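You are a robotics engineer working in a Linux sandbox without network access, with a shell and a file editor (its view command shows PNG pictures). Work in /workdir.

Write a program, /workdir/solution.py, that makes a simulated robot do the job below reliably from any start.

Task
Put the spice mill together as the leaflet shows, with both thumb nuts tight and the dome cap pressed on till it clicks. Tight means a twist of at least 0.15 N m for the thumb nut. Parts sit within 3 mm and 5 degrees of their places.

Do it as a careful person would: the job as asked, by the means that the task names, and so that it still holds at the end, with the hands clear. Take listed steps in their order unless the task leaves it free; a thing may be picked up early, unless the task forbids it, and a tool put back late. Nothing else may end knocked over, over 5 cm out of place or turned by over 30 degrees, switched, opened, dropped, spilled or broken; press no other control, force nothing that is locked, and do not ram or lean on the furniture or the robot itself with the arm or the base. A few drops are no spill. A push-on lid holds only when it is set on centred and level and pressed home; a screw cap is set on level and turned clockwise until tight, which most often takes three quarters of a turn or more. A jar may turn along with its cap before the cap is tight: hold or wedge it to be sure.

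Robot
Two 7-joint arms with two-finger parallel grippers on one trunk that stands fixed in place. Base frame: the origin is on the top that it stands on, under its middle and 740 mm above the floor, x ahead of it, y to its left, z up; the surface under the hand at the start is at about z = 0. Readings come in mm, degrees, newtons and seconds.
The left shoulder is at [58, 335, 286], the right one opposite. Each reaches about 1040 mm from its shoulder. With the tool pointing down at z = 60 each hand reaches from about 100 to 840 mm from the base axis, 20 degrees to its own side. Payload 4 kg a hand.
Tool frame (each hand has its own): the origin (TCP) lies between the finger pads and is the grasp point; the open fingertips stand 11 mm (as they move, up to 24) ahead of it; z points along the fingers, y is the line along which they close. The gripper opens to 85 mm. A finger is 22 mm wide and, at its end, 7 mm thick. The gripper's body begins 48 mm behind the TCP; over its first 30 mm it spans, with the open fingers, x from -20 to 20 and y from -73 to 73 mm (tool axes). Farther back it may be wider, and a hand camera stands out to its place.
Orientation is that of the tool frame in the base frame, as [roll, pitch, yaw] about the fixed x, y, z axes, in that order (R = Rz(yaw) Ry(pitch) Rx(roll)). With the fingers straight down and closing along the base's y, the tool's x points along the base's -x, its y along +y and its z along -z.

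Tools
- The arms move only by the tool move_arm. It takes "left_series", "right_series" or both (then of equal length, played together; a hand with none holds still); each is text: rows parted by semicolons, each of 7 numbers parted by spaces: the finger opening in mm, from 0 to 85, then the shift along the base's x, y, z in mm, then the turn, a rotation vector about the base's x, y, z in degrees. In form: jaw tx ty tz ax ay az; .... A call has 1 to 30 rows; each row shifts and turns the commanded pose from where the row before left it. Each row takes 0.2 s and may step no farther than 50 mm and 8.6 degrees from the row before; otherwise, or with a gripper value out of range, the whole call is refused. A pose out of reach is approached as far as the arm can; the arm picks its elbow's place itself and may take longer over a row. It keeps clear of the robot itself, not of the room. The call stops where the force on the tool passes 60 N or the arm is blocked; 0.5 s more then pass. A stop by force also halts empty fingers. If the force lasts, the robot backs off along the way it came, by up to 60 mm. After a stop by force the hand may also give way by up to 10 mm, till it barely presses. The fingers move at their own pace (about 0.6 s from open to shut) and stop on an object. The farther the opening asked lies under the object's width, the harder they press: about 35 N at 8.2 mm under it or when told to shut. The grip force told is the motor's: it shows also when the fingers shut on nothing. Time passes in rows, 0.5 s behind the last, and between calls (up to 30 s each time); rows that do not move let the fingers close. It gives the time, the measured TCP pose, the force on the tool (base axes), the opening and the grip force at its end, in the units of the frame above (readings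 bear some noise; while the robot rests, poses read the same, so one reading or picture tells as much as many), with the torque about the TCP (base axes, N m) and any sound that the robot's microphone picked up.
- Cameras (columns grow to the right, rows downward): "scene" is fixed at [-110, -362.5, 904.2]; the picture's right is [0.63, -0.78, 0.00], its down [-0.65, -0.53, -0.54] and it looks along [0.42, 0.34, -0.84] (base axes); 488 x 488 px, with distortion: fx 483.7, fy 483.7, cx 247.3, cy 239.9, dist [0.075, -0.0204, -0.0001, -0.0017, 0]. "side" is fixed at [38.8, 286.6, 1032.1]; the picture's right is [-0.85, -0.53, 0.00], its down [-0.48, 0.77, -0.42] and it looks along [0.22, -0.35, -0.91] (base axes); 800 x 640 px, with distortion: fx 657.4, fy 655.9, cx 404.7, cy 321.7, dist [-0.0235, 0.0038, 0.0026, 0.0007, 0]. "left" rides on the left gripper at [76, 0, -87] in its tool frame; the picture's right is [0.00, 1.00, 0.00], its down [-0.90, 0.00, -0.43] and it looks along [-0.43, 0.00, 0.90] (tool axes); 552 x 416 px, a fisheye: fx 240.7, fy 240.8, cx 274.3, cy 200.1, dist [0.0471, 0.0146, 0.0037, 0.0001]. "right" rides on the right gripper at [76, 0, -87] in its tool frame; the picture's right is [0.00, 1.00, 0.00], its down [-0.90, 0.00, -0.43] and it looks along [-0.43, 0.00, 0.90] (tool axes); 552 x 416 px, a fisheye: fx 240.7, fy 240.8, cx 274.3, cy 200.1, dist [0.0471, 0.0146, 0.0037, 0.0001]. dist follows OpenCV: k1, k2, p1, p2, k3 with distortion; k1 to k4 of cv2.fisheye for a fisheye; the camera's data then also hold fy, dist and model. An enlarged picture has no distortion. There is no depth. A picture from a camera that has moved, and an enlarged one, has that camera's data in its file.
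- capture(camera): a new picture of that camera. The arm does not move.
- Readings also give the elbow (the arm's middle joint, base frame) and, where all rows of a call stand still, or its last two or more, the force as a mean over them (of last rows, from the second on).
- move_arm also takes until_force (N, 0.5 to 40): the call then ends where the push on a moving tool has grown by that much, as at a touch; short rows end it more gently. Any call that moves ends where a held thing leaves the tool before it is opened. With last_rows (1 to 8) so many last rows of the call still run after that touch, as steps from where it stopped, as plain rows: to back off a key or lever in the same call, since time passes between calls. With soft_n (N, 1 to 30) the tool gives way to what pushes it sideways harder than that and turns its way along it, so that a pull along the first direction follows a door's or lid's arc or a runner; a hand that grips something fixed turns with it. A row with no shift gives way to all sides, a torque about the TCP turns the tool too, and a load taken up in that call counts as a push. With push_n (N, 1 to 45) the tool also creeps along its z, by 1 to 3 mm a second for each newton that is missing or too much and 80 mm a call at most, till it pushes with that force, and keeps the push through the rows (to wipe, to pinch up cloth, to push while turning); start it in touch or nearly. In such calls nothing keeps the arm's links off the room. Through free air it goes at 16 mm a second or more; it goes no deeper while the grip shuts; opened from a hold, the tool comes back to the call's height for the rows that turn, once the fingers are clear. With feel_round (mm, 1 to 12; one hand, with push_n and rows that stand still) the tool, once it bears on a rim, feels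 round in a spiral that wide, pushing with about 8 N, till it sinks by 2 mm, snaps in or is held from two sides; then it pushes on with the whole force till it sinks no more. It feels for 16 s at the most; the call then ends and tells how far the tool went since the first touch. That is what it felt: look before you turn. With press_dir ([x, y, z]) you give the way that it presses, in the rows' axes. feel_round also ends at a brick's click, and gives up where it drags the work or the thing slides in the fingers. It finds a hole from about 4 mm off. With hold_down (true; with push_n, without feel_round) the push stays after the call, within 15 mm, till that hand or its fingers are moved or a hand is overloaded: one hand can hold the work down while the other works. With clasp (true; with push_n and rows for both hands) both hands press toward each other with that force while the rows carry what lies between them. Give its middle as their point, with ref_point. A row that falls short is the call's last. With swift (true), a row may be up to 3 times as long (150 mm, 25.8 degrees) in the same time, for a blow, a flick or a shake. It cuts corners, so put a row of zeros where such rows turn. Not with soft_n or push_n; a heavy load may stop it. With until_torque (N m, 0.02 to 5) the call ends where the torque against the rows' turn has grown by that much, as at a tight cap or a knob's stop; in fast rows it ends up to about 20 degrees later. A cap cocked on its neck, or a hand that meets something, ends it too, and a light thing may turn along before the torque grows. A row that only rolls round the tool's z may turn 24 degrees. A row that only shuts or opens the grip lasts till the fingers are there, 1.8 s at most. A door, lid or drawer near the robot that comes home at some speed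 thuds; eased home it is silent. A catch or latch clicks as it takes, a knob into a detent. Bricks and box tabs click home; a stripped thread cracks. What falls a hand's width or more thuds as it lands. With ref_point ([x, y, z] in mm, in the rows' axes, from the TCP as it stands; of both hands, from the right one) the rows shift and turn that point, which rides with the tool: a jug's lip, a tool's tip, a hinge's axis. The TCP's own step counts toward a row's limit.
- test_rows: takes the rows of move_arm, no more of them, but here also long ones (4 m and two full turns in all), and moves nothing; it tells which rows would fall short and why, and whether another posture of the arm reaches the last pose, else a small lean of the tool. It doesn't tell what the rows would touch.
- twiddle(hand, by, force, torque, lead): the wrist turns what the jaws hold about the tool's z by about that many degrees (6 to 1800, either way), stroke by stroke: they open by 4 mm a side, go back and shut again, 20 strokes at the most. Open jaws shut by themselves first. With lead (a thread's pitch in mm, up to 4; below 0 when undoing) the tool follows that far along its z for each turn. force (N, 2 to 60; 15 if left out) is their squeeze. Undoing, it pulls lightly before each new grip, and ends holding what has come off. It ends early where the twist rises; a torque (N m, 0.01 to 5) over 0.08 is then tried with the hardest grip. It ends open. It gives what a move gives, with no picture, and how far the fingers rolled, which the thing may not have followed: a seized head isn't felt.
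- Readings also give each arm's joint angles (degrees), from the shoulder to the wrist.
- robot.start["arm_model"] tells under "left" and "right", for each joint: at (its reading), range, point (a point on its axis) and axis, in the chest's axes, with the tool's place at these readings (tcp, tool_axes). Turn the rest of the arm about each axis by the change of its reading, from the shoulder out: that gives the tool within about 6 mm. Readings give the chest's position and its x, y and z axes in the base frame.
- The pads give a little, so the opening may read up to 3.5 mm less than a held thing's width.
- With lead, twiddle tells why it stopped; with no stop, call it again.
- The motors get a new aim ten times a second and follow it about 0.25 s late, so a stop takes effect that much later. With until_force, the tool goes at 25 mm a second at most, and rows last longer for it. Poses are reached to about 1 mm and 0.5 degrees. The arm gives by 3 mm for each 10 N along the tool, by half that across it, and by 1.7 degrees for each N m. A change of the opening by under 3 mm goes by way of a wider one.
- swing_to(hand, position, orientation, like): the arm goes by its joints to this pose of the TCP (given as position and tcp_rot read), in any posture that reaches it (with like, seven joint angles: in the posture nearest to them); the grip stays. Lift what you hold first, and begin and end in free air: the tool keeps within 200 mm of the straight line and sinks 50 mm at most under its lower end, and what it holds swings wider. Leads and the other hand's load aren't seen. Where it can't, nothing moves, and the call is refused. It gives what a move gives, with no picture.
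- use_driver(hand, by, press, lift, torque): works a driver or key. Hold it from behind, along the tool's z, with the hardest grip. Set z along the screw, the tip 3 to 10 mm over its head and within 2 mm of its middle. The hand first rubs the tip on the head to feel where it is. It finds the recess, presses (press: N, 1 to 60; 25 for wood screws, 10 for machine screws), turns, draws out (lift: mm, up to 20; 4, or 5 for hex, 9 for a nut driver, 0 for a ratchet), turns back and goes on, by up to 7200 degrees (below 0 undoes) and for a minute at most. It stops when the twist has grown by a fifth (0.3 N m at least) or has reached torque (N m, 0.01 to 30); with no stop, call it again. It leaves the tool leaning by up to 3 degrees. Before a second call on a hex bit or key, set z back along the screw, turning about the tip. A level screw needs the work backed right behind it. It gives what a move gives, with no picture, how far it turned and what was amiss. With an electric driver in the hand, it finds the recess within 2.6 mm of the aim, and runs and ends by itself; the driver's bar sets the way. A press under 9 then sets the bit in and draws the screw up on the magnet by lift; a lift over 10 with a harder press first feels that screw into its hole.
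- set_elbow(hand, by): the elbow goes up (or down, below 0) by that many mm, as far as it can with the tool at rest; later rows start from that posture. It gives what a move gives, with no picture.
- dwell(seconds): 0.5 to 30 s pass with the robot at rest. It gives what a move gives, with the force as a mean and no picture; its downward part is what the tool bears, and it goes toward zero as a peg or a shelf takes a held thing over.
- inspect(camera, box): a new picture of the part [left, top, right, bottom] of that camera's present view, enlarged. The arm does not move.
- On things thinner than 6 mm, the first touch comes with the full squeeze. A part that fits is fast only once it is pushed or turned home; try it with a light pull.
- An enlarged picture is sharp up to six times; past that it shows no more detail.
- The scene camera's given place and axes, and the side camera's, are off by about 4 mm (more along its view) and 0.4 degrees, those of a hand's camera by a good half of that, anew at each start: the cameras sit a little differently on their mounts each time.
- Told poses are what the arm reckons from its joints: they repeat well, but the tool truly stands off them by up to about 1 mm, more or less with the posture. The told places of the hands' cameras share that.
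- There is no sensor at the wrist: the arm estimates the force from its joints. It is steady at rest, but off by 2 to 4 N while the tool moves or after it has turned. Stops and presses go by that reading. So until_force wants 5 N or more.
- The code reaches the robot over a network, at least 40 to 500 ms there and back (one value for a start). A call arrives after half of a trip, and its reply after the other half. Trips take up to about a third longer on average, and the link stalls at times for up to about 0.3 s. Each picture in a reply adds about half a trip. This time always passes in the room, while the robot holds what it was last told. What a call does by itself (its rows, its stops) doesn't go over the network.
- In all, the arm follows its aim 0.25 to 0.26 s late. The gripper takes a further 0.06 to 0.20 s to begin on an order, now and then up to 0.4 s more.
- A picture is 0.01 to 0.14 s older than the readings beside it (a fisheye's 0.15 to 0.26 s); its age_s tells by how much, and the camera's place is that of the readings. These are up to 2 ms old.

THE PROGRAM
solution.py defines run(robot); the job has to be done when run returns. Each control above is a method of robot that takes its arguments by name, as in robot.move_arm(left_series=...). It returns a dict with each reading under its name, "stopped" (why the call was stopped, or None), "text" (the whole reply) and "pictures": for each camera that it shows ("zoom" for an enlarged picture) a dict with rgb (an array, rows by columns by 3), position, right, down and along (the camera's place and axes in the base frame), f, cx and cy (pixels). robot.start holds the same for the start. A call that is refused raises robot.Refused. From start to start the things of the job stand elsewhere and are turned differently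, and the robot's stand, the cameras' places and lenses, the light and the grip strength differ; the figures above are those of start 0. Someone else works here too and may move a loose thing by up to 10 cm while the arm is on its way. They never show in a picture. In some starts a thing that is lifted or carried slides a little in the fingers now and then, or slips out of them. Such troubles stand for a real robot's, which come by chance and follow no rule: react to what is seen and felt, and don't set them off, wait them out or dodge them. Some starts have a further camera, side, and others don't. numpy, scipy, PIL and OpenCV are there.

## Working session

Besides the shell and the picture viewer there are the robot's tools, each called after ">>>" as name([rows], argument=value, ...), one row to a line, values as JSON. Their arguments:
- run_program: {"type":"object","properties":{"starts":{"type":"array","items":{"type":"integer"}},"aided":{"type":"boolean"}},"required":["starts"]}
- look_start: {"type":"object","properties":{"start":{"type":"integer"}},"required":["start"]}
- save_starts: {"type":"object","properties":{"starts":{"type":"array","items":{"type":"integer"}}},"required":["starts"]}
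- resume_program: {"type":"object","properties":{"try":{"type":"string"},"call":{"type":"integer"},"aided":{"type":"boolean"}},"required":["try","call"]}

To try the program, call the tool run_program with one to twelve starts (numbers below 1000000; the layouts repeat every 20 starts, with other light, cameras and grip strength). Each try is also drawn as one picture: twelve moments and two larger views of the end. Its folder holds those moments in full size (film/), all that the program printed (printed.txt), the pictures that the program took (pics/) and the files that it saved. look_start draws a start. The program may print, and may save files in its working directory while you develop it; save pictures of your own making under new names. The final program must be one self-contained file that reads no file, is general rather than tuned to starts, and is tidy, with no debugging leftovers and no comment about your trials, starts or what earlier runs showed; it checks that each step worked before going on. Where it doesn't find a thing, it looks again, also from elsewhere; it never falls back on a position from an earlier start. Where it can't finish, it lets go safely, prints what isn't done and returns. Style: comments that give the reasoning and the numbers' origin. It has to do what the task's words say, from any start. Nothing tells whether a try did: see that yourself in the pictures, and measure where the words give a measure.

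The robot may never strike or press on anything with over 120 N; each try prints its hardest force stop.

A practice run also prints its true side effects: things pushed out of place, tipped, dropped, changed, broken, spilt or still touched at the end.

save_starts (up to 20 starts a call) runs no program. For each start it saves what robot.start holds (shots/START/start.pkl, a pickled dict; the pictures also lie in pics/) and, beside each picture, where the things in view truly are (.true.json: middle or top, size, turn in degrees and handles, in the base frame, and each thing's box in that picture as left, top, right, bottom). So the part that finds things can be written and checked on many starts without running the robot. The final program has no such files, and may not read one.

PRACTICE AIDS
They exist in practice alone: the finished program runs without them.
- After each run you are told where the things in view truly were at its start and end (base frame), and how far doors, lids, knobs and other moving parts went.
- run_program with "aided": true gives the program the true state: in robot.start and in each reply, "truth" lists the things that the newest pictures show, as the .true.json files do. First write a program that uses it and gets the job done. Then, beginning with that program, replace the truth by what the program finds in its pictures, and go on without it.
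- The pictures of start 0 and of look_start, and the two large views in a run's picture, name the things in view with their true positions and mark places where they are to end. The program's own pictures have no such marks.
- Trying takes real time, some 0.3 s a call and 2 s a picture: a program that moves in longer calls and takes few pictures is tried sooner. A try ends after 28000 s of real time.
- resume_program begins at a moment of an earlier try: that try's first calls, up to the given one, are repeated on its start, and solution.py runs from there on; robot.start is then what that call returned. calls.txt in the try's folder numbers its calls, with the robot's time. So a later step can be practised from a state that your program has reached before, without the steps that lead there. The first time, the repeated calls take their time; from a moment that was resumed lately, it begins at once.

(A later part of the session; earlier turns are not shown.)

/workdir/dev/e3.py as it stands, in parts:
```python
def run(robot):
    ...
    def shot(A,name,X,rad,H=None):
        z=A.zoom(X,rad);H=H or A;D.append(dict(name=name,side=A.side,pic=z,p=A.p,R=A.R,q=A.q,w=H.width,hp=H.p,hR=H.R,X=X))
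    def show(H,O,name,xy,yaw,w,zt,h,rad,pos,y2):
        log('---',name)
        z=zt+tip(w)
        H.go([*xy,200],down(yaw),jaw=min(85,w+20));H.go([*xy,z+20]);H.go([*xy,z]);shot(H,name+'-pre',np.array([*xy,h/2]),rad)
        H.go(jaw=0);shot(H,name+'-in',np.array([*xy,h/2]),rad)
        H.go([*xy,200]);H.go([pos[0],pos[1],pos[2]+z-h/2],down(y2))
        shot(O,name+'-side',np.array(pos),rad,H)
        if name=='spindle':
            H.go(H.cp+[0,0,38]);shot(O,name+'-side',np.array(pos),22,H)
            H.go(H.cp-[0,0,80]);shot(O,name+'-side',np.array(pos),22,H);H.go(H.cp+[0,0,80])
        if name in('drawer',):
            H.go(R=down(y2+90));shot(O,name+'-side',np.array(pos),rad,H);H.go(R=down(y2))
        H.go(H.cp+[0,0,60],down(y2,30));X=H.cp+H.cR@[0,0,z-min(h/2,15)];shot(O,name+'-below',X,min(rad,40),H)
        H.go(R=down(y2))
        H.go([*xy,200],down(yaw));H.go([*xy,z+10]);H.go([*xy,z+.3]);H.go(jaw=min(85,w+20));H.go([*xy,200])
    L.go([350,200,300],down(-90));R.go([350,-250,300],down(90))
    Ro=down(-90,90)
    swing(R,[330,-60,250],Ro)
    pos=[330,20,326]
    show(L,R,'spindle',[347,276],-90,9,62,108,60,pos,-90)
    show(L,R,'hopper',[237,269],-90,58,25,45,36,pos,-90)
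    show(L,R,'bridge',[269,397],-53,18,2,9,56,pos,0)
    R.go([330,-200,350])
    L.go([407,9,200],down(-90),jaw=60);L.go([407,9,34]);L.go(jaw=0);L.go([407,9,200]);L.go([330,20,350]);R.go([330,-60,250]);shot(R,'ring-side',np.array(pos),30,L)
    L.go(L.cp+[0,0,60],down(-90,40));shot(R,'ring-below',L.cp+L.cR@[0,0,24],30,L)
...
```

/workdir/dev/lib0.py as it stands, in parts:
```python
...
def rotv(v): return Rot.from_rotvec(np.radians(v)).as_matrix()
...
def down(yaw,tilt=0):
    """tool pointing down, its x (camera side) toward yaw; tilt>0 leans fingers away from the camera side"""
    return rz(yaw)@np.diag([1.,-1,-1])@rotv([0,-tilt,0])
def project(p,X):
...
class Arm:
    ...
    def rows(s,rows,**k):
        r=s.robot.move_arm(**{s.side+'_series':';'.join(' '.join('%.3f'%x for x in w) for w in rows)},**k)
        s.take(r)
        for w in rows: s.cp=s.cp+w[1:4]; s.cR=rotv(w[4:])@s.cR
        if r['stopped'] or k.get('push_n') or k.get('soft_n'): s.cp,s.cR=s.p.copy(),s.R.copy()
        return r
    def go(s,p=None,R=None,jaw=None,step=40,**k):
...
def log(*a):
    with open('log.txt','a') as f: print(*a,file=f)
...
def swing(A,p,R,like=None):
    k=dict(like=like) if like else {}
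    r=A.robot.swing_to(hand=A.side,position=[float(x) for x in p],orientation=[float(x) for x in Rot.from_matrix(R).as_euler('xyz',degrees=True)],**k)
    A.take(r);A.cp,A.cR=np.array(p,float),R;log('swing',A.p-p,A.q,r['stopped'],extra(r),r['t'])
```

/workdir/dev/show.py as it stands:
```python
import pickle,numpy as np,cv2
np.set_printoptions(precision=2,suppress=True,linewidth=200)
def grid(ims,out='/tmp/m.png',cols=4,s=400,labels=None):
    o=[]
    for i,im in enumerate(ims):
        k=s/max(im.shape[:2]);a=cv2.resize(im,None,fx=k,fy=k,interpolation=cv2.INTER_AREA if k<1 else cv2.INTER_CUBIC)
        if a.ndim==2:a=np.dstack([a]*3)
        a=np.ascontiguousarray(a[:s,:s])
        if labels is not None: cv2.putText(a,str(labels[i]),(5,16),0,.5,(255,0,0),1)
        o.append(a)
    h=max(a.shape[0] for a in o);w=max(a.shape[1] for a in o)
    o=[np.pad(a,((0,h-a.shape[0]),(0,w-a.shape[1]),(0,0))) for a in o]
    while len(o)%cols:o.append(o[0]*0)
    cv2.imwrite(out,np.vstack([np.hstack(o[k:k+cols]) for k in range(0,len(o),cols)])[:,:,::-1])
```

View /tmp/m.png

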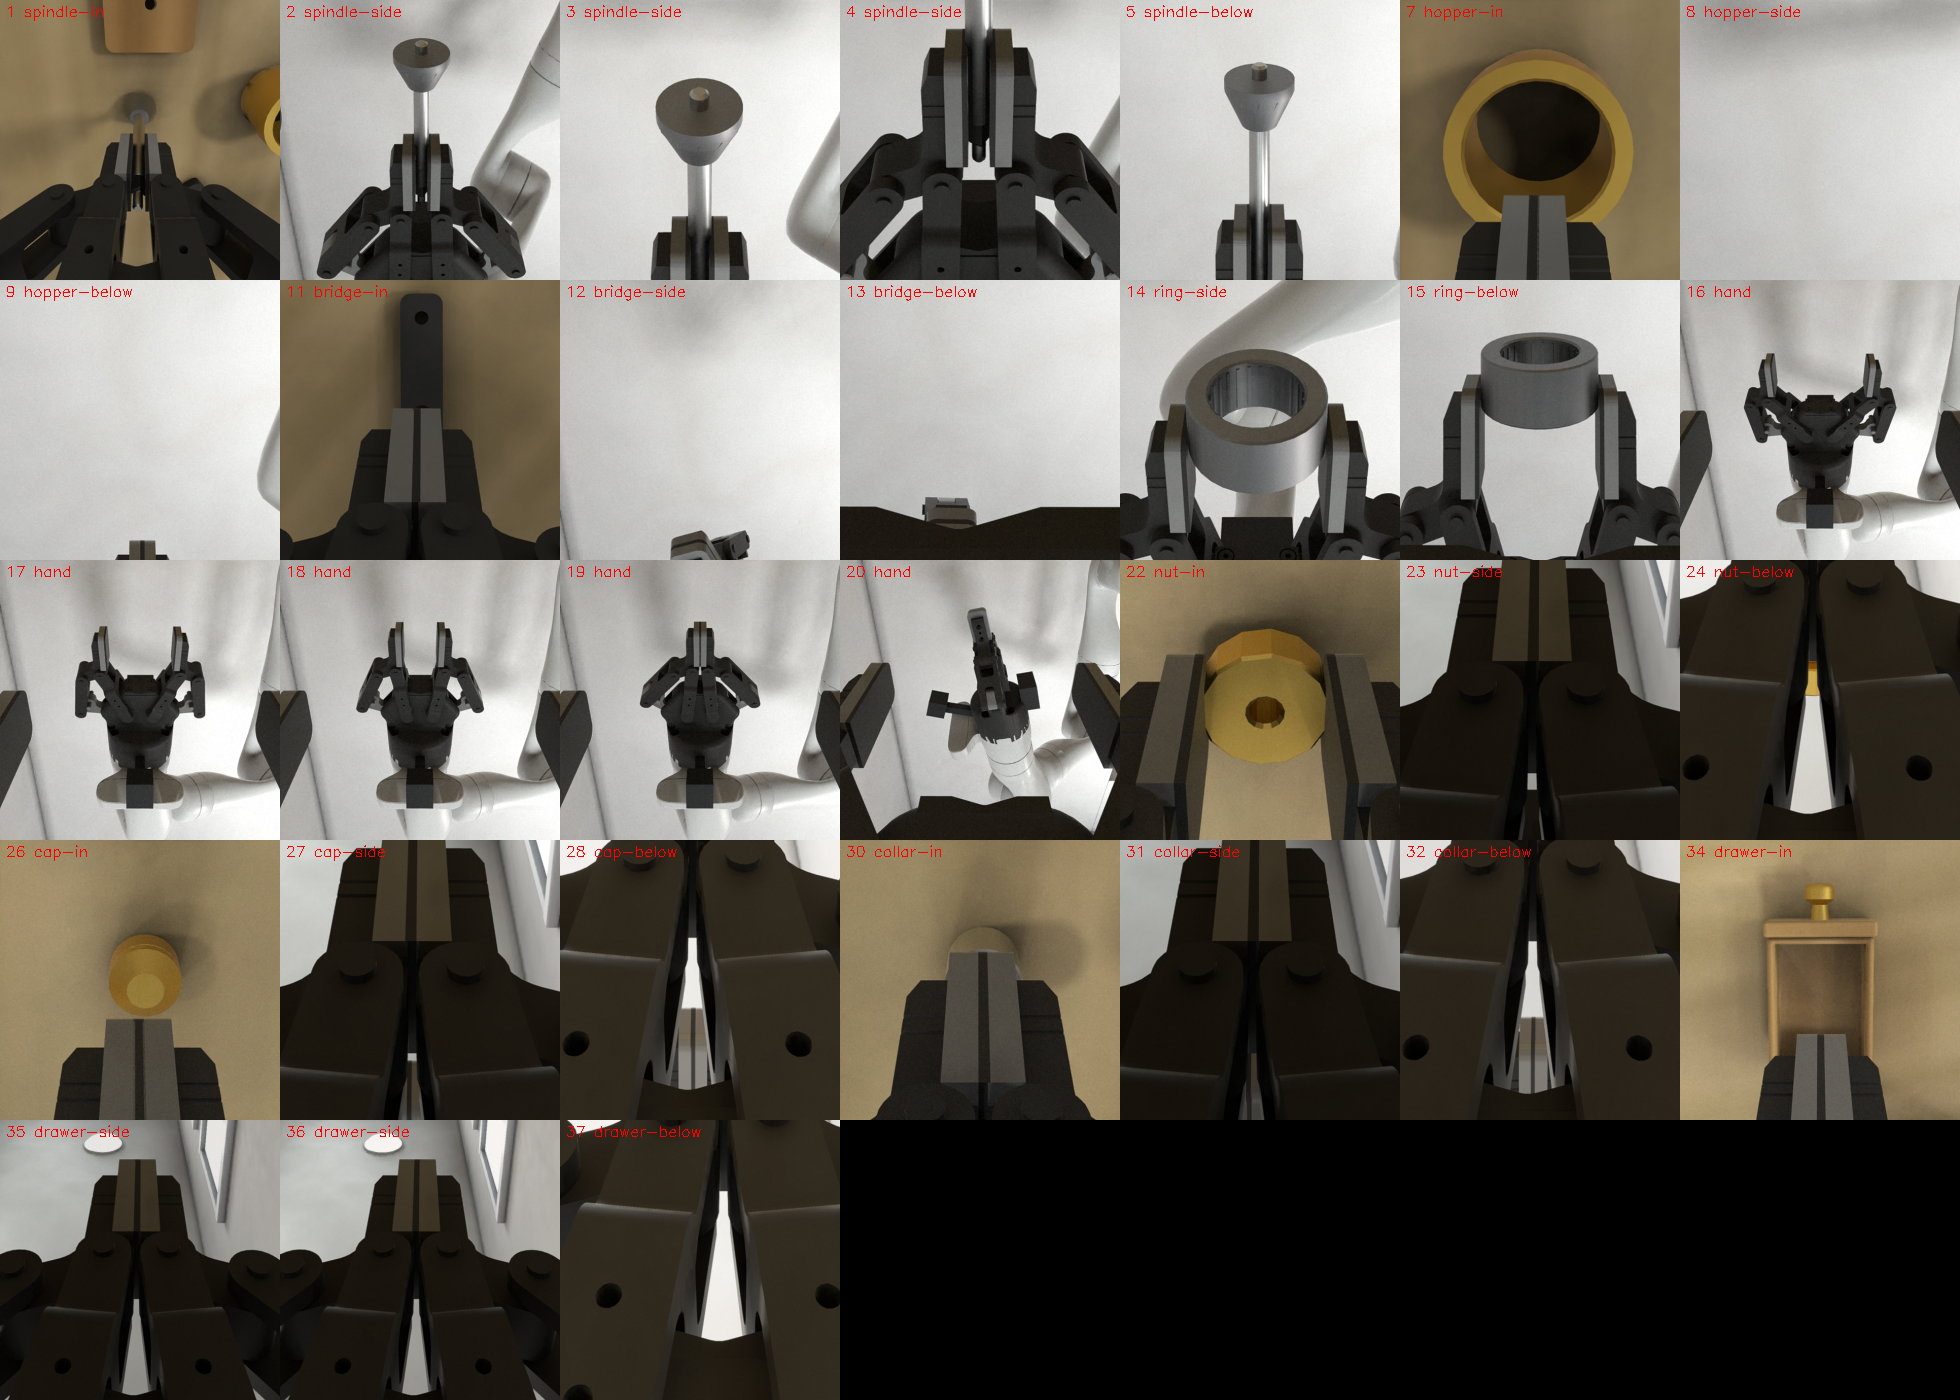

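```bash
cd /workdir; sed -i "s/if r\['stopped'\] or k.get('push_n')/if r['stopped'] or 'out of reach' in r['text'] or k.get('push_n')/" dev/lib0.py
python3 - <<'E'
s=open('dev/e3.py').read()
a=s.index("    Ro=down(-90,90)")
s=s[:a].replace("H.go(H.cp+[0,0,60],down(y2,30))","H.go(H.cp+[0,0,30],down(y2,40))")+'''
    swing(R,[330,-100,190],down(90,-90))
    pos=[330,-30,266]
    show(L,R,'spindle',[347,276],-90,9,80,108,60,pos,-90)
    show(L,R,'hopper',[237,269],-90,58,30,45,36,pos,-90)
    show(L,R,'bridge',[269,397],-53,18,2,9,56,[330,0,266],-60)
    L.go([330,120,200],down(-90))
    for j in (85,60,30,0):
        L.go(jaw=j);shot(R,'hand',L.p+[0,0,60],110,L)
    L.go(R=down(0));shot(R,'hand',L.p+[0,0,90],130,L)
    L.go([330,200,300])
    swing(R,[350,-250,300],down(90),[-51.7, -8.6, -69.1, 110.1, -8.0, 73.0, 74.8])
    swing(L,[330,70,200],down(-90,-90))
    pos=[330,0,276]
    show(R,L,'nut',[348,-186],0,24,8,14,16,pos,90)
    show(R,L,'cap',[345,-242],90,18,4,17,16,pos,90)
    show(R,L,'collar',[309,-108],90,18,10,22,16,pos,90)
    show(R,L,'drawer',[218,-286],-15,50,25,36,60,[330,-50,276],0)
    pickle.dump(D,open('D.pkl','wb'))
    R.go([200,-130,200],down(0));R.go([80,-130,150],down(0,-20));shot(R,'crank',np.array([3,-130,15]),50)
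    R.go([40,-130,120],down(90,-20));shot(R,'crank',np.array([3,-130,15]),50)
    R.go([200,-130,200],down(0))
    pickle.dump(D,open('D.pkl','wb'))
    R.go([400,-400,300])
    swing(L,[300,100,300],down(0),[-38.2, -13.5, -65.2, 111.3, -12.5, 74.8, -23.2])
    for p in ([3,-130,30],[27,-86,30],[50,-95,30],[91,-40,30],[62,-238,30],[97,-235,30],[114,-191,30],[196,-297,30]):
        for yaw in (0,-90,-180):
            d=np.array(p)-L.cp
            r=robot.test_rows(left_series=f'40 {200-L.cp[0]} {d[1]} -100 0 0 {yaw}; 40 {p[0]-200} 0 0 0 0 0; 40 0 0 {d[2]+100} 0 0 0');log('TEST',p,yaw,r['text'])
'''
open('dev/e3.py','w').write(s)
E
cat dev/lib0.py dev/e3.py > solution.py
```

```text
(no output)
```

>>> run_program(starts=[0], aided=true)

```text
start 0: the program ran to its end; ended at 229 s after 176 calls; force stops 0; side effects: none; picture: runs/006_start0/film.png
truly, at the start (base frame, mm): wooden mill box middle [262.0, 78.0, 62.0], turned 2.0 degrees; little mill drawer middle [218.0, -286.0, 18.0], turned 75.0 degrees; grinding ring middle [407.0, 9.0, 10.0], turned -85.0 degrees; grinding spindle middle [347.0, 276.0, 54.0], turned 31.0 degrees; brass hopper middle [237.0, 269.0, 22.0], turned 103.0 degrees; bearing bridge middle [269.0, 397.0, 5.0], turned 127.0 degrees; steel collar middle [309.0, -108.0, 11.0], turned 176.0 degrees; mill crank middle [3.0, -130.0, 19.0], turned -142.0 degrees; thumb nut middle [196.0, -145.0, 7.0], turned -150.0 degrees; thumb nut middle [348.0, -186.0, 7.0], turned -176.0 degrees; dome cap middle [345.0, -242.0, 9.0], turned -140.0 degrees; leaflet middle [579.0, 40.0, 133.0], turned -90.0 degrees; spindle holder middle [340.0, 200.0, 8.0], turned -90.0 degrees
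truly, at the end (base frame, mm): wooden mill box middle [262.0, 78.0, 62.0], turned 2.0 degrees; little mill drawer middle [218.0, -286.0, 18.0], turned 75.0 degrees; grinding ring middle [407.0, 9.0, 10.0], turned -85.0 degrees; grinding spindle middle [347.0, 276.0, 54.0], turned 31.0 degrees; brass hopper middle [237.0, 269.0, 22.0], turned 103.0 degrees; bearing bridge middle [269.0, 397.0, 5.0], turned 127.0 degrees; steel collar middle [309.0, -108.0, 11.0], turned 175.0 degrees; mill crank middle [3.0, -130.0, 19.0], turned -142.0 degrees; thumb nut middle [196.0, -145.0, 7.0], turned -150.0 degrees; thumb nut middle [348.0, -186.0, 7.0], turned -176.0 degrees; dome cap middle [345.0, -242.0, 9.0], turned -141.0 degrees; spindle holder middle [340.0, 200.0, 8.0], turned -90.0 degrees; leaflet middle [579.0, 40.0, 133.0], turned -90.0 degrees
```

```bash
cd /workdir/dev; python3 - <<'E'
from show import *
D=pickle.load(open('../runs/006_start0/D.pkl','rb'))
print([(i,d['name'],d['w']) for i,d in enumerate(D) if d['name'].endswith('-in')])
idx=[i for i,d in enumerate(D) if not d['name'].endswith('pre') and i not in(1,4,5,15,16,20)]
grid([D[i]['pic']['rgb'] for i in idx],cols=7,s=280,labels=[f"{i} {D[i]['name']}" for i in idx])
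E
grep TEST ../runs/006_start0/log.txt | sed 's/left hand would fall short//; s/no clear posture reaches the last pose from here/NOPOST/' | cut -c1-200
```

```text
[(1, 'spindle-in', 8.0), (7, 'hopper-in', 0.0), (11, 'bridge-in', 0.0), (20, 'nut-in', 24.0), (24, 'cap-in', 18.0), (28, 'collar-in', 18.0), (32, 'drawer-in', 0.0)]
TEST [3, -130, 30] 0 every row is in reach
TEST [3, -130, 30] -90 every row is in reach
TEST [3, -130, 30] -180 every row is in reach
TEST [27, -86, 30] 0 : row 3 (row 3: the arm would meet the robot's body; short by 7.0 mm and 0.0 degrees; NOPOST; it does with the tool turned by [15.0, 0.0, 0.0] degrees about the base axes)
TEST [27, -86, 30] -90 every row is in reach
TEST [27, -86, 30] -180 : row 3 (row 3: the arm would meet the robot's body; short by 7.0 mm and 0.0 degrees; NOPOST; it does with the tool turned by [0.0, 15.0, 0.0] degrees about the base axes)
TEST [50, -95, 30] 0 every row is in reach
TEST [50, -95, 30] -90 every row is in reach
TEST [50, -95, 30] -180 every row is in reach
TEST [91, -40, 30] 0 every row is in reach
TEST [91, -40, 30] -90 every row is in reach
TEST [91, -40, 30] -180 every row is in reach
TEST [62, -238, 30] 0 : row 2, 3 (row 2: the arm would meet the other arm; short by 65.0 mm and 0.0 degrees; NOPOST; it does with the tool turned by [-21.0, -21.0, 0.0] degrees about the base axes)
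TEST [62, -238, 30] -90 : row 2, 3 (row 2: the arm would meet the other arm; short by 75.0 mm and 0.0 degrees; NOPOST; it does with the tool turned by [-30.0, 0.0, 0.0] degrees about the base axes)
TEST [62, -238, 30] -180 : row 2, 3 (row 2: the arm would meet the other arm; short by 65.0 mm and 0.0 degrees; NOPOST; it does with the tool turned by [-30.0, 0.0, 0.0] degrees about the base axes)
TEST [97, -235, 30] 0 : row 2, 3 (row 2: the arm would meet the other arm; short by 29.0 mm and 0.0 degrees; NOPOST; it does with the tool turned by [-15.0, 0.0, 0.0] degrees about the base axes)
TEST [97, -235, 30] -90 : row 2, 3 (row 2: the arm would meet the other arm; short by 39.0 mm and 0.0 degrees; NOPOST; it does with the tool turned by [-30.0, 0.0, 0.0] degrees about the base axes)
TEST [97, -235, 30] -180 : row 2, 3 (row 2: the arm would meet the other arm; short by 29.0 mm and 0.0 degrees; NOPOST; it does with the tool turned by [-15.0, 0.0, 0.0] degrees about the base axes)
TEST [114, -191, 30] 0 every row is in reach
TEST [114, -191, 30] -90 : row 2, 3 (row 2: the arm would meet the other arm; short by 9.0 mm and 0.0 degrees; another posture of the arm reaches the last pose)
TEST [114, -191, 30] -180 every row is in reach
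TEST [196, -297, 30] 0 every row is in reach
TEST [196, -297, 30] -90 every row is in reach
TEST [196, -297, 30] -180 : row 1, 2, 3 (row 1: the arm would meet the other arm; short by 31.0 mm and 14.0 degrees; NOPOST; it does with the tool turned by [-15.0, 0.0, 0.0] degrees about the base ax
```

View /tmp/m.png

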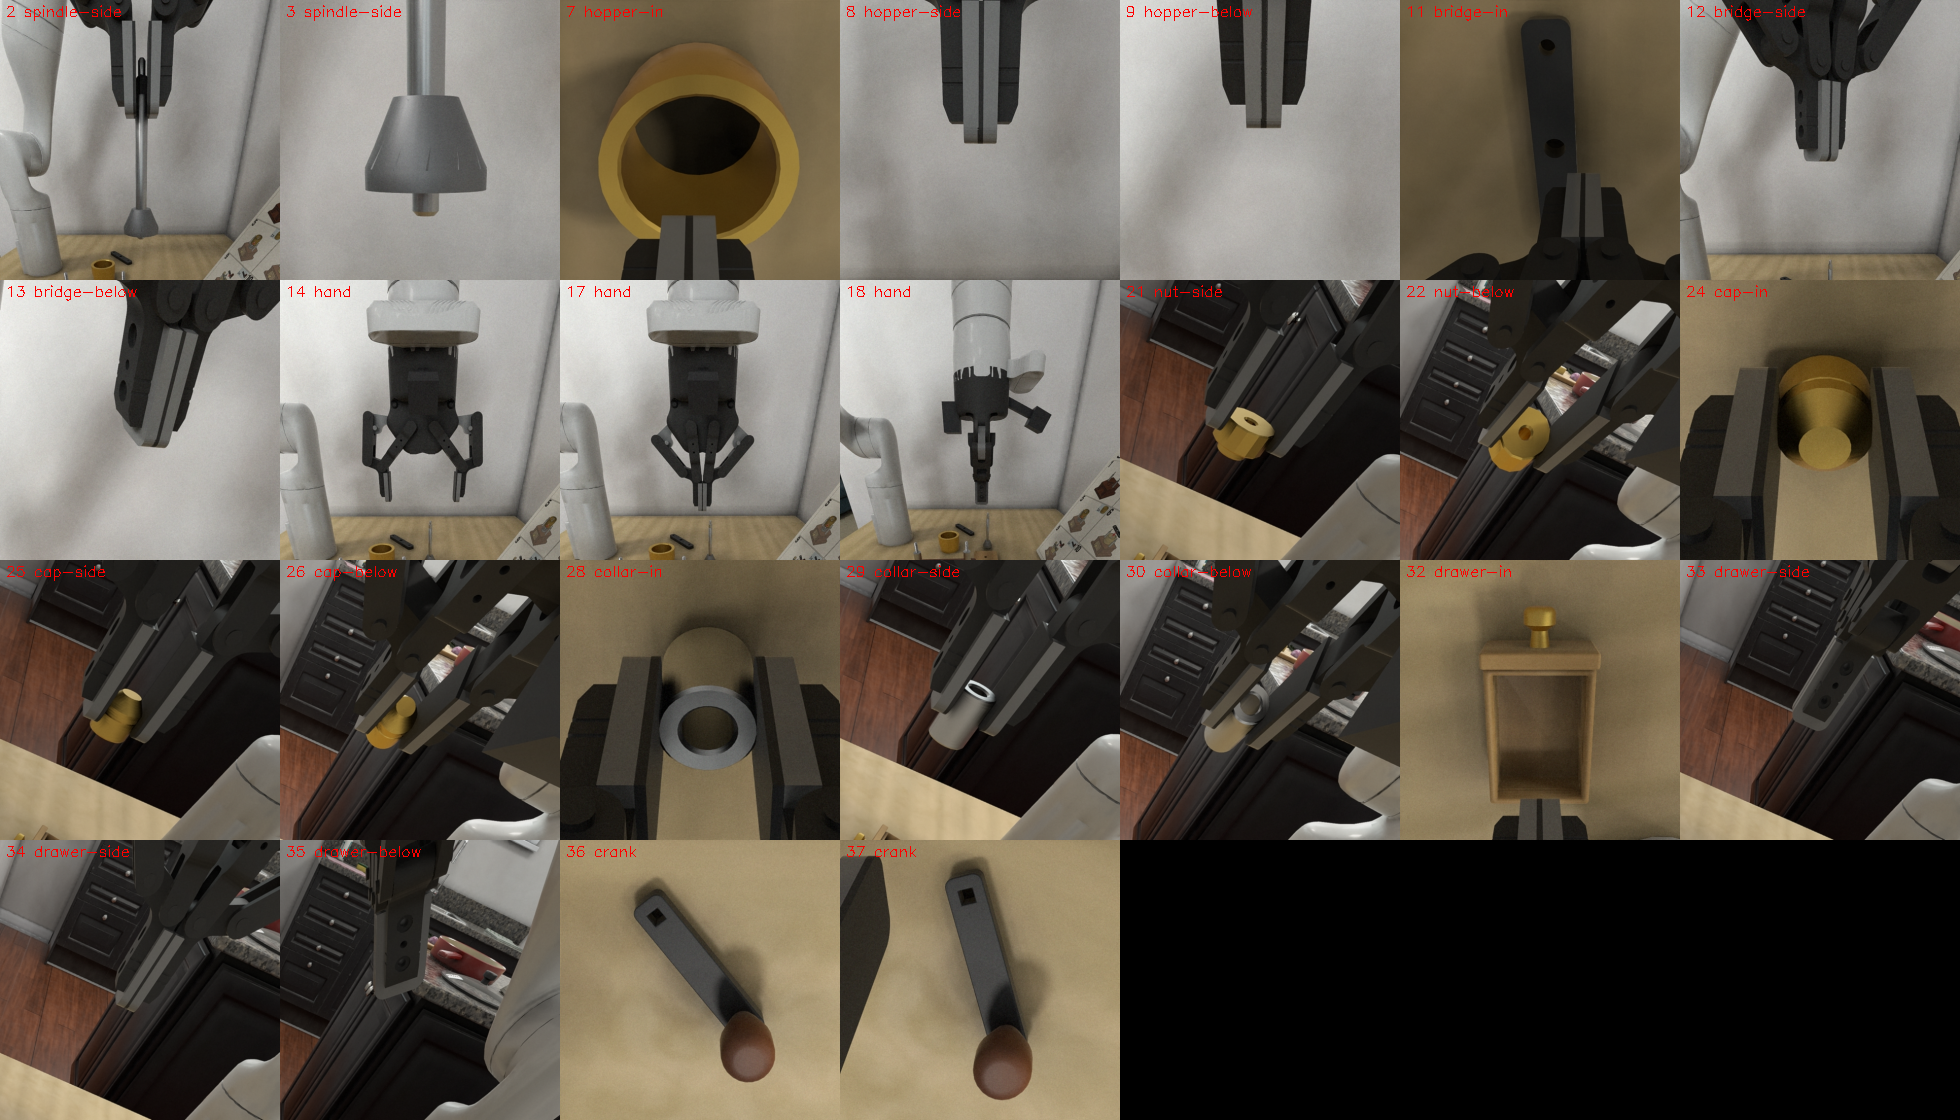

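```bash
cd /workdir; sed -E 's/\["(left|right) joints allow.*//; s/(left|right) go //' runs/006_start0/log.txt | cut -c1-330 | sed -n '3,24p'; grep -n -i 'reach' runs/006_start0/log.txt | grep -v TEST | sed -E 's/.*None//' | cut -c1-300 | sort | uniq | head -8; grep swing runs/006_start0/log.txt | cut -c1-150
```

```text
swing [0.  0.  0.5] [-61.2, 92.1, -64.0, 133.9, -29.9, 21.4, 142.0] None [] 10.7
--- spindle
[347. 276. 200.] err [-0.1  0.6 -0.1] [-0.3 -0.  -0. ] F [ 1.4 -1.1  0.7] w 29.5 q [-24.1, 8.8, -38.0, 121.2, 6.5, 52.0, 72.5] None 
[347.  276.  124.3] err [-0.1 -0.2  0.3] [-0.   0.1 -0. ] F [ 0.1 -2.   1.8] w 29.5 q [-18.1, 19.3, -35.3, 128.5, 18.4, 37.1, 59.5] None 
[347.  276.  104.3] err [-0.2  0.  -0.1] [-0.   0.1 -0. ] F [ 1.1 -0.6  1. ] w 29.5 q [-15.4, 22.1, -32.5, 130.3, 21.9, 32.8, 56.1] None 
[347.  276.  104.3] err [-0.4  0.   0.1] [ 0. -0.  0.] F [ 2.3 -0.6  1.3] w 8.0 q [-15.4, 22.0, -32.6, 130.3, 21.9, 32.8, 56.1] None 
[347. 276. 200.] err [-0.1 -0.3  0.5] [ 0. -0.  0.] F [ 0.5 -0.9 -1.1] w 8.0 q [-25.7, 9.2, -40.6, 121.1, 7.5, 52.2, 70.8] None 
[330.  -30.  316.3] err [ 0.5  0.  -1. ] [0.2 0.1 0.1] F [ 1.1 -1.2  0.6] w 8.0 q [24.4, 25.8, -45.1, 79.6, 18.1, 82.2, 20.8] None 
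[330.  -30.  354.3] err [-0.2  0.7  0.1] [ 0.  -0.1 -0. ] F [ 0.5 -1.7  0.2] w 8.0 q [25.0, 24.6, -45.3, 73.7, 17.3, 88.5, 21.9] None 
[330.  -30.  274.3] err [-0.1 -0.6  0. ] [ 0. -0.  0.] F [ 1.5 -1.2  0.9] w 8.0 q [23.7, 27.6, -45.7, 85.4, 20.0, 75.4, 18.8] None 
[330.  -30.  354.3] err [ 0.1  0.9 -0.4] [ 0.  -0.   0.1] F [ 0.3 -1.1 -1.5] w 8.0 q [24.4, 24.8, -46.2, 73.8, 17.7, 88.6, 21.6] None 
[330.  -30.  384.3] err [  0.    0.1 -10.6] [-14.6   0.   -0.1] F [ 1.7 -1.7 -1.2] w 8.0 q [59.2, 36.4, -4.7, 48.6, 15.6, 117.4, 31.1] None ['left hand out of reach, approached as far as the arm can: row 4 (row 4: joint 6 at its end (1 is at the shoulder); short by 5.0 mm and 7.0 degrees)', "left joints allow a turn about the to
[330.  -29.9 373.7] err [-0.7 -0.6 -0.3] [ 0.  -0.   0.3] F [ 2.4 -1.1  0.8] w 8.0 q [47.4, 19.2, -8.5, 71.2, 2.8, 89.8, 34.2] None 
[347. 276. 200.] err [-0.1  0.9 -0.4] [0.1 0.1 0.3] F [-0.8 -2.7  0.4] w 8.0 q [15.0, 6.1, 5.1, 122.2, -0.5, 51.8, 80.1] None 
[347.  276.  114.3] err [-0.6  0.1 -0.8] [0.1 0.  0.3] F [ 1.9 -1.1  1.2] w 8.0 q [16.1, 16.9, 6.9, 130.7, -3.6, 32.6, 83.2] None 
[347.  276.  104.6] err [ 0.1  0.  -0.1] [0.1 0.1 0.3] F [ 0.4 -1.8  4.5] w 8.0 q [15.8, 18.4, 6.6, 131.2, -3.9, 30.8, 83.5] None 
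[347.  276.  104.6] err [ 0.1  0.  -0.2] [0.1 0.1 0.3] F [ 1.6 -1.8  3.8] w 28.8 q [15.8, 18.4, 6.6, 131.2, -3.9, 30.7, 83.5] None 
[347. 276. 200.] err [-0.3  0.2 -0.6] [0.1 0.  0.3] F [ 2.2 -0.4 -0.9] w 28.8 q [16.7, 6.0, 6.9, 122.4, -0.8, 51.7, 80.3] None 
--- hopper
[237. 269. 200.] err [-0.5  0.5 -0.6] [ 0.1 -0.1  0.3] F [ 2.8 -1.   0.4] w 78.0 q [20.4, -8.5, 1.4, 136.4, 0.5, 52.0, 70.4] None 
[237.  269.   69.3] err [ 2.2 -0.1 44.6] [0.2 0.3 0.4] F [ 0.8 -1.7  0.7] w 78.0 q [-98.6, -31.7, -86.8, 145.0, -45.2, 47.2, 136.5] None ['left hand out of reach, approached as far as the arm can: row 3 (row 3: joint 4 at its end (1 is at the shoulder); short by 12.0 mm and 0.0 degrees)', "left joints allow a turn about the tool
[237.  269.   49.3] err [ 2.8 -0.6 61.4] [ 0.1  0.1 -0.5] F [ 0.4 -1.6  1.9] w 78.0 q [-99.7, -33.8, -86.6, 145.1, -47.2, 48.5, 139.6] None ['left hand out of reach, approached as far as the arm can: row 1 (row 1: joint 4 at its end (1 is at the shoulder); short by 29.0 mm and 0.0 degrees)', "left joints allow a turn about the t
 ['left hand out of reach, approached as far as the arm can: row 1 (row 1: joint 4 at its end (1 is at the shoulder); short by 20.0 mm and 0.0 degrees)', "left joints allow a turn about the tool's z of: [10.0, -350.0]", 'hardest press of base, trunk or arm so far: 48 N', 'stops so far: 2']
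 ['left hand out of reach, approached as far as the arm can: row 1 (row 1: joint 4 at its end (1 is at the shoulder); short by 29.0 mm and 0.0 degrees)', "left joints allow a turn about the tool's z of: [70.0, -340.0]"]
 ['left hand out of reach, approached as far as the arm can: row 1 (row 1: joint 4 at its end (1 is at the shoulder); short by 34.0 mm and 0.0 degrees)', "left joints allow a turn about the tool's z of: [80.0, -340.0]"]
 ['left hand out of reach, approached as far as the arm can: row 3 (row 3: joint 4 at its end (1 is at the shoulder); short by 12.0 mm and 0.0 degrees)', "left joints allow a turn about the tool's z of: [70.0, -340.0]"]
 ['left hand out of reach, approached as far as the arm can: row 3 (row 3: joint 4 at its end (1 is at the shoulder); short by 27.0 mm and 0.0 degrees)', "left joints allow a turn about the tool's z of: [80.0, -340.0]"]
 ['left hand out of reach, approached as far as the arm can: row 4 (row 4: joint 4 at its end (1 is at the shoulder); short by 16.0 mm and 0.0 degrees)', "left joints allow a turn about the tool's z of: [200.0, -200.0]"]
 ['left hand out of reach, approached as far as the arm can: row 4 (row 4: joint 6 at its end (1 is at the shoulder); short by 5.0 mm and 7.0 degrees)', "left joints allow a turn about the tool's z of: [140.0, -230.0]"]
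 ['left hand out of reach, approached as far as the arm can: row 5 (row 5: joint 4 at its end (1 is at the shoulder); short by 20.0 mm and 0.0 degrees)', "left joints allow a turn about the tool's z of: [30.0, -350.0]", 'hardest press of base, trunk or arm so far: 48 N', 'stops so far: 2']
swing [0.  0.  0.5] [-61.2, 92.1, -64.0, 133.9, -29.9, 21.4, 142.0] None [] 10.7
swing [0.3 0.5 0.7] [-39.5, 3.1, -56.7, 106.2, 2.8, 72.3, 72.2] None ['hardest press of base, trunk or arm so far: 48 N', 'stops so far: 2'] 104.8
swing [ 55.2 141.6  53.4] [-70.2, 38.6, -61.6, 124.7, -37.5, 48.2, 106.3] stopped (left hand): the arm was blocked (upper arm on something outside); t
swing [-0.5 -0.1 -0.4] [-7.4, 10.6, -59.1, 101.8, 9.2, 73.1, -54.0] None ['hardest press of base, trunk or arm so far: 48 N', 'stops so far: 3'] 226.5
```

```bash
cd /workdir; grep -n 'stopped' runs/006_start0/log.txt | cut -c1-420; cd dev; python3 - <<'E'
from show import *
from lib0 import *
ims=[]
xs=np.arange(900,-250,-4.);ys=np.arange(900,-800,-4.)
X=np.stack([*np.meshgrid(xs,ys,indexing='ij'),np.zeros((len(xs),len(ys)))],-1)
for s in range(20):
    d=pickle.load(open(f'../shots/{s}/start.pkl','rb'))
    c=min(('scene','side'),key=lambda c:d['pictures'][c]['position'][1])
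    p=d['pictures'][c];uv=project(p,X).astype(np.float32)
    im=cv2.remap(p['rgb'],uv[...,0],uv[...,1],cv2.INTER_LINEAR)
    for y in (600,700,-600): im[:,int((900-y)/4)]=[255,0,0]
    for x in (700,): im[int((900-x)/4)]=[255,0,0]
    ims.append(im)
grid(ims,cols=5,s=380,labels=range(20))
E
```

```text
38:left go [269.  397.   26.2] err [-12.   -2.8  31.5] [ 0.3  2.3 -1.7] F [ 1.9 -2.1  1.4] w 38.5 q [-63.2, 43.3, -68.3, 145.3, 69.1, 43.4, -7.4] stopped in row 1 (left hand): the arm was blocked (upper arm on something outside); the commanded pose is now the measured one ['left hand out of reach, approached as far as the arm can: row 1 (row 1: joint 4 at its end (1 is at the shoulder); short by 25.0 mm and 0.0 degre
40:left go [269. 397. 200.] err [ -10.    -4.4 -134.1] [ 0.5 -0.2 -0.3] F [ 0.3 -1.2  1.1] w 0.0 q [-64.1, 42.7, -71.3, 144.7, 66.7, 45.2, -6.3] stopped in row 2 (left hand): the arm was blocked; the commanded pose is now the measured one ["left joints allow a turn about the tool's z of: [210.0, -200.0]", 'the left upper arm leant on something, up to 44 N', 'hardest press of base, trunk or arm so far: 48 N', 'stops s
57:swing [ 55.2 141.6  53.4] [-70.2, 38.6, -61.6, 124.7, -37.5, 48.2, 106.3] stopped (left hand): the arm was blocked (upper arm on something outside); the commanded pose is now the measured one ['the left upper arm leant on something, up to 46 N', 'hardest press of base, trunk or arm so far: 48 N', 'stops so far: 3', 'stopped (left hand): the arm was blocked (upper arm on something outside); the commanded pose is no
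```

View /tmp/m.png

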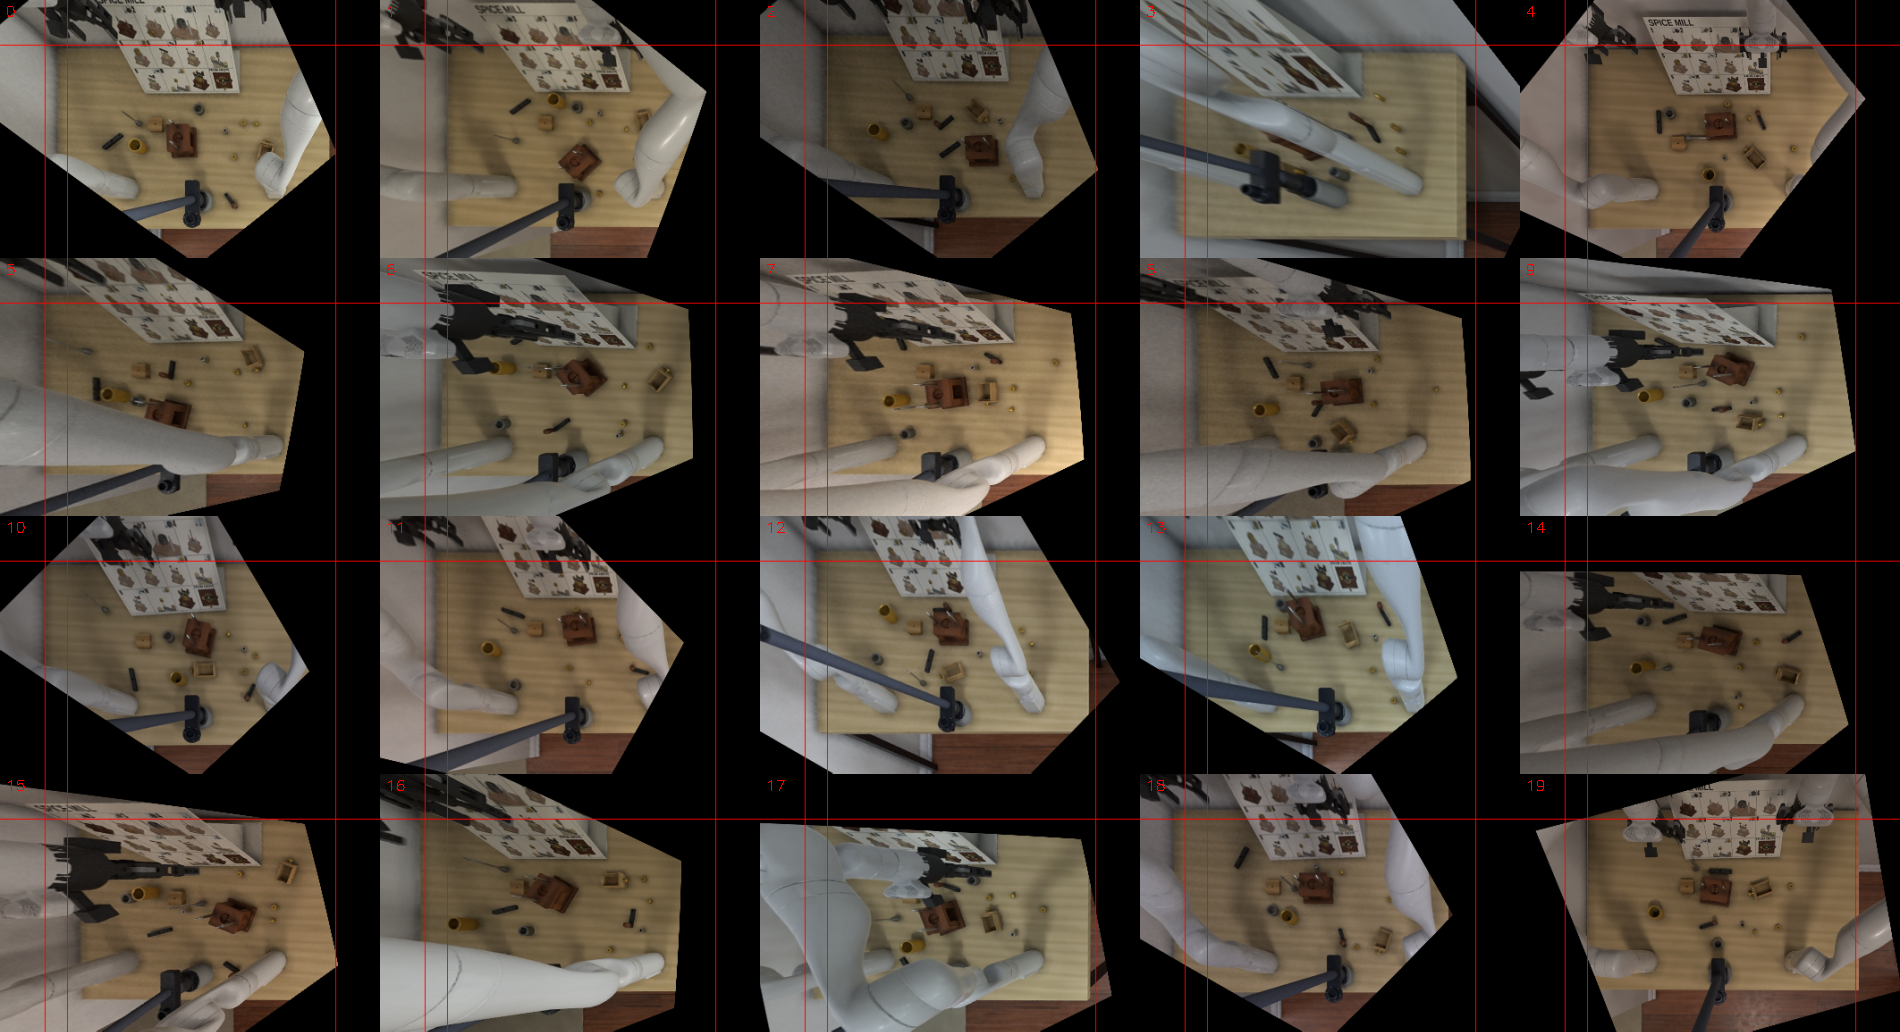

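```bash
mkdir -p /workdir/src; cd /workdir/dev; cat > kin_test.py <<'E'
from show import *
from lib0 import *
import re
d=pickle.load(open('../shots/0/start.pkl','rb'))
class K:
    def __init__(s,m):
        s.at=np.array(m['at']);s.P=np.array(m['point'])+[0,0,285.8];s.A=np.array(m['axis']);s.A/=np.linalg.norm(s.A,axis=1)[:,None]
        s.tcp=np.array(m['tcp'])+[0,0,285.8];s.R=Rot.from_matrix(np.array(m['tool_axes']).T).as_matrix()
    def fk(s,q):
        R=np.eye(3);t=np.zeros(3);P=[];A=[]
        for i in range(7):
            p=R@s.P[i]+t;a=R@s.A[i];P.append(p);A.append(a)
            Q=rotv(a*(q[i]-s.at[i]));R=Q@R;t=Q@(t-p)+p
        return R@s.tcp+t,R@s.R,np.array(P),np.array(A)
    def step(s,q,p,R,it=3):
        q=np.array(q,float)
        for _ in range(it):
            p0,R0,P,A=s.fk(q)
            J=np.r_[np.cross(A,p0-P).T/1000,A.T]
            e=np.r_[(p-p0)/1000,Rot.from_matrix(R@R0.T).as_rotvec()]
            q+=np.degrees(np.linalg.pinv(J)@e)
        return q
KK={s:K(d['arm_model'][s]) for s in('left','right')}
print(KK['left'].fk(np.zeros(7)));print(KK['right'].fk(np.zeros(7)))
prev={s:KK[s].at for s in KK}
for l in open('../runs/004_start0/printed.txt'):
    m=re.match(r'(\w+) go \[(.*?)\] err \[(.*?)\].* q \[(.*?)\]',l)
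    if not m: continue
    s=m[1];k=KK[s];q=np.array(eval(m[4]));pm=np.array(m[2].split(),float)+np.array(m[3].split(),float)
    p0,R0,_,_=k.fk(prev[s]);p1,R1,P1,_=k.fk(q)
    w=Rot.from_matrix(R1@R0.T).as_rotvec(degrees=True);qq=prev[s]
    if np.linalg.norm(p1-p0)>5:
        for t in np.linspace(0,1,20): qq=k.step(qq,p0+(p1-p0)*t,rotv(w*t)@R0,2)
        print(s[0],'fkerr %.1f'%np.linalg.norm(p1-pm),'q',q.round(),'pred err',(qq-q).round(),'elbow err %.0f'%np.linalg.norm(k.fk(qq)[2][3]-P1[3]))
    prev[s]=q
E
python3 kin_test.py
```

```text
(array([  60.  ,  328.64, 1330.42]), array([[-1.,  0., -0.],
       [-0., -1.,  0.],
       [-0.,  0.,  1.]]), array([[  60.  ,  330.  ,  157.5 ],
       [  60.04,  335.41,  285.8 ],
       [  59.98,  341.74,  496.22],
       [  59.98,  335.36,  706.57],
       [  59.96,  328.97,  914.93],
       [  59.96,  328.82, 1020.92],
       [  59.99,  328.62, 1188.42]]), array([[ 0.,  0., -1.],
       [-0.,  1.,  0.],
       [-0., -0.,  1.],
       [-0.,  1., -0.],
       [-0.,  0.,  1.],
       [-0.,  1., -0.],
       [-0.,  0.,  1.]]))
(array([  59.9 , -328.66, 1330.47]), array([[-1.,  0., -0.],
       [-0., -1., -0.],
       [-0., -0.,  1.]]), array([[  60.  , -330.  ,  157.5 ],
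       [  59.99, -335.38,  285.8 ],
       [  59.94, -341.8 ,  496.22],
       [  59.99, -335.43,  706.63],
       [  60.01, -329.06,  915.08],
       [  59.99, -328.95, 1020.97],
       [  59.94, -328.7 , 1188.47]]), array([[ 0.,  0.,  1.],
       [-0.,  1.,  0.],
       [ 0., -0., -1.],
       [-0.,  1., -0.],
       [ 0., -0., -1.],
       [-0.,  1.,  0.],
       [ 0.,  0., -1.]]))
l fkerr 0.6 q [-17.   5. -44. 104.   4.  72.  62.] pred err [-1.  0. -1. -0.  0.  0. -0.] elbow err 1
r fkerr 0.4 q [-48.   4. -66. 106.   4.  72.  71.] pred err [-1.  0. -2. -0.  0.  0. -0.] elbow err 2
r fkerr 0.8 q [-15.  35. -48. 126.  44.  38.  55.] pred err [-0.  0. -0. -0.  0.  0. -0.] elbow err 0
r fkerr 0.7 q [  9.  24. -21. 134.  21.  25. -18.] pred err [-1.  0. -1. -0.  1.  0. -1.] elbow err 2
r fkerr 0.3 q [ 37.  25.   4. 128.  -4.  27. -90.] pred err [ 0. -0.  1.  0. -1.  0.  1.] elbow err 1
r fkerr 0.5 q [ 28.  22.   4. 133.  -4.  24. -81.] pred err [-0.  0. -0. -0.  0. -0. -0.] elbow err 1
r fkerr 0.7 q [ -4.  22. -24. 138.  23.  23.  -9.] pred err [ 1. -0.  1.  0. -1. -0.  1.] elbow err 3
r fkerr 0.8 q [-26.  34. -48. 129.  45.  36.  64.] pred err [-1.  0. -1. -0.  1.  0. -1.] elbow err 4
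r fkerr 0.4 q [ -4.  38. -58. 120.  45.  47.  69.] pred err [ 0. -0.  0.  0. -0. -0.  0.] elbow err 2
r fkerr 0.5 q [ 13.  23. -33. 130.  24.  33.  -5.] pred err [-1.  0. -1. -0.  1.  0. -1.] elbow err 3
r fkerr 0.6 q [ 42.  22.  -8. 126.   6.  32. -85.] pred err [ 0. -0.  0.  0. -0. -0.  0.] elbow err 1
r fkerr 0.3 q [-14.  10. -37. 133.  10.  39. -29.] pred err [21. -2. 24.  1. -7. -0.  8.] elbow err 27
r fkerr 0.6 q [-34.   2. -54. 145.   4.  34. -22.] pred err [16. -1. 16.  0. -2. -0.  2.] elbow err 6
r fkerr 0.7 q [-48.   6. -60. 143.  10.  34.  51.] pred err [-0.  0. -0. -0.  0.  0. -0.] elbow err 1
r fkerr 0.7 q [-51.  20. -74. 138.  31.  40.  94.] pred err [ 0. -0.  1.  0. -1. -0.  1.] elbow err 3
r fkerr 0.2 q [-12.  23. -24. 111.  12.  49. -19.] pred err [-1.  0. -1. -0.  1.  0. -1.] elbow err 3
r fkerr 0.4 q [-25.  43. -18. 105. -17.  58. -39.] pred err [ 0. -0.  0.  0. -0.  0.  0.] elbow err 2
r fkerr 0.5 q [-12.  48. -22.  94. -10.  66. -40.] pred err [ 0. -0.  1.  0. -1.  0.  0.] elbow err 3
r fkerr 0.3 q [-20.  37. -23. 105.   1.  73. -24.] pred err [-1.  0. -1. -0.  0.  0. -0.] elbow err 2
r fkerr 0.5 q [-18.  31. -26.  90.  -2.  93. -27.] pred err [ 0. -0.  1.  0. -0.  0.  0.] elbow err 2
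r fkerr 0.4 q [-11.  28. -36. 128. -58.  34. -50.] pred err [ 2. -1.  2.  0. -1.  1.  1.] elbow err 8
r fkerr 0.4 q [-21.   4. -21. 103.   2.  73.  -1.] pred err [-5.  0. -6. -0.  1.  0. -1.] elbow err 3
l fkerr 0.5 q [ 10.  47. -53.  88.  40.  66. 108.] pred err [ 0. -0.  0.  0. -0. -0.  0.] elbow err 1
l fkerr 0.4 q [ 18.  34. -32. 100.  21.  53.  32.] pred err [-0.  0. -1. -0.  0.  0. -0.] elbow err 2
l fkerr 0.8 q [ 41.  30.  -7. 101.   5.  50. -50.] pred err [-0.  0. -0. -0.  0.  0. -0.] elbow err 1
l fkerr 0.2 q [ 24.  -1.  -4. 118.  -0.  62. -28.] pred err [ 0. -0.  0.  0.  0.  0. -0.] elbow err 0
l fkerr 0.2 q [ 17.  -3.  11. 144.   0.  39.  84.] pred err [ 1. -0.  1.  0.  0. -0. -0.] elbow err 0
l fkerr 0.8 q [-65. -21. -63. 145. -26.  48.  25.] pred err [ 81.  15.  57.   1.  25.  -8. -42.] elbow err 164
l fkerr 0.4 q [-88. -49. -66. 138. -46.  73. -38.] pred err [-0. -0.  0.  0. -0.  0.  0.] elbow err 2
l fkerr 0.4 q [-86. -19. -82. 123. -21.  62.  19.] pred err [-0. -0.  0.  0. -0.  0.  0.] elbow err 1
l fkerr 0.3 q [-121.  -35.  -78.  138.  -42.   58.  -15.] pred err [ 0.  0. -0. -0.  0. -0. -0.] elbow err 1
l fkerr 0.3 q [-122.   -6.  -90.  142.  -10.   39.   43.] pred err [-0.  0. -0.  0.  0. -0. -0.] elbow err 1
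l fkerr 0.8 q [-160.  -11. -121.  135.  -15.   40.  144.] pred err [-3.  1. -3.  0.  2. -0. -2.] elbow err 6
l fkerr 0.4 q [-100.  -34.  -69.  124.  -33.   72.   49.] pred err [-15.  35. -49.   0.  35. -16. -50.] elbow err 253
l fkerr 0.4 q [-116.  -22. -112.  124.  -26.   51.  114.] pred err [ 0. -0.  0. -0. -0.  0.  0.] elbow err 1
l fkerr 0.5 q [-115.  -40.  -91.  120.  -44.   67.   49.] pred err [-0.  0. -0.  0.  0. -0. -0.] elbow err 0
l fkerr 0.3 q [-119.  -57.  -72.  124.  -53.   85.  -20.] pred err [-0. -0.  0.  0. -0.  0.  0.] elbow err 1
l fkerr 0.6 q [-173.  -54. -109.  112.  -53.  102.   14.] pred err [-0.  0. -0.  0.  0. -0. -0.] elbow err 0
l fkerr 0.4 q [-166.  -57. -116.   95.  -46.  105.   18.] pred err [-0.  0. -1.  0.  0. -0. -0.] elbow err 3
```

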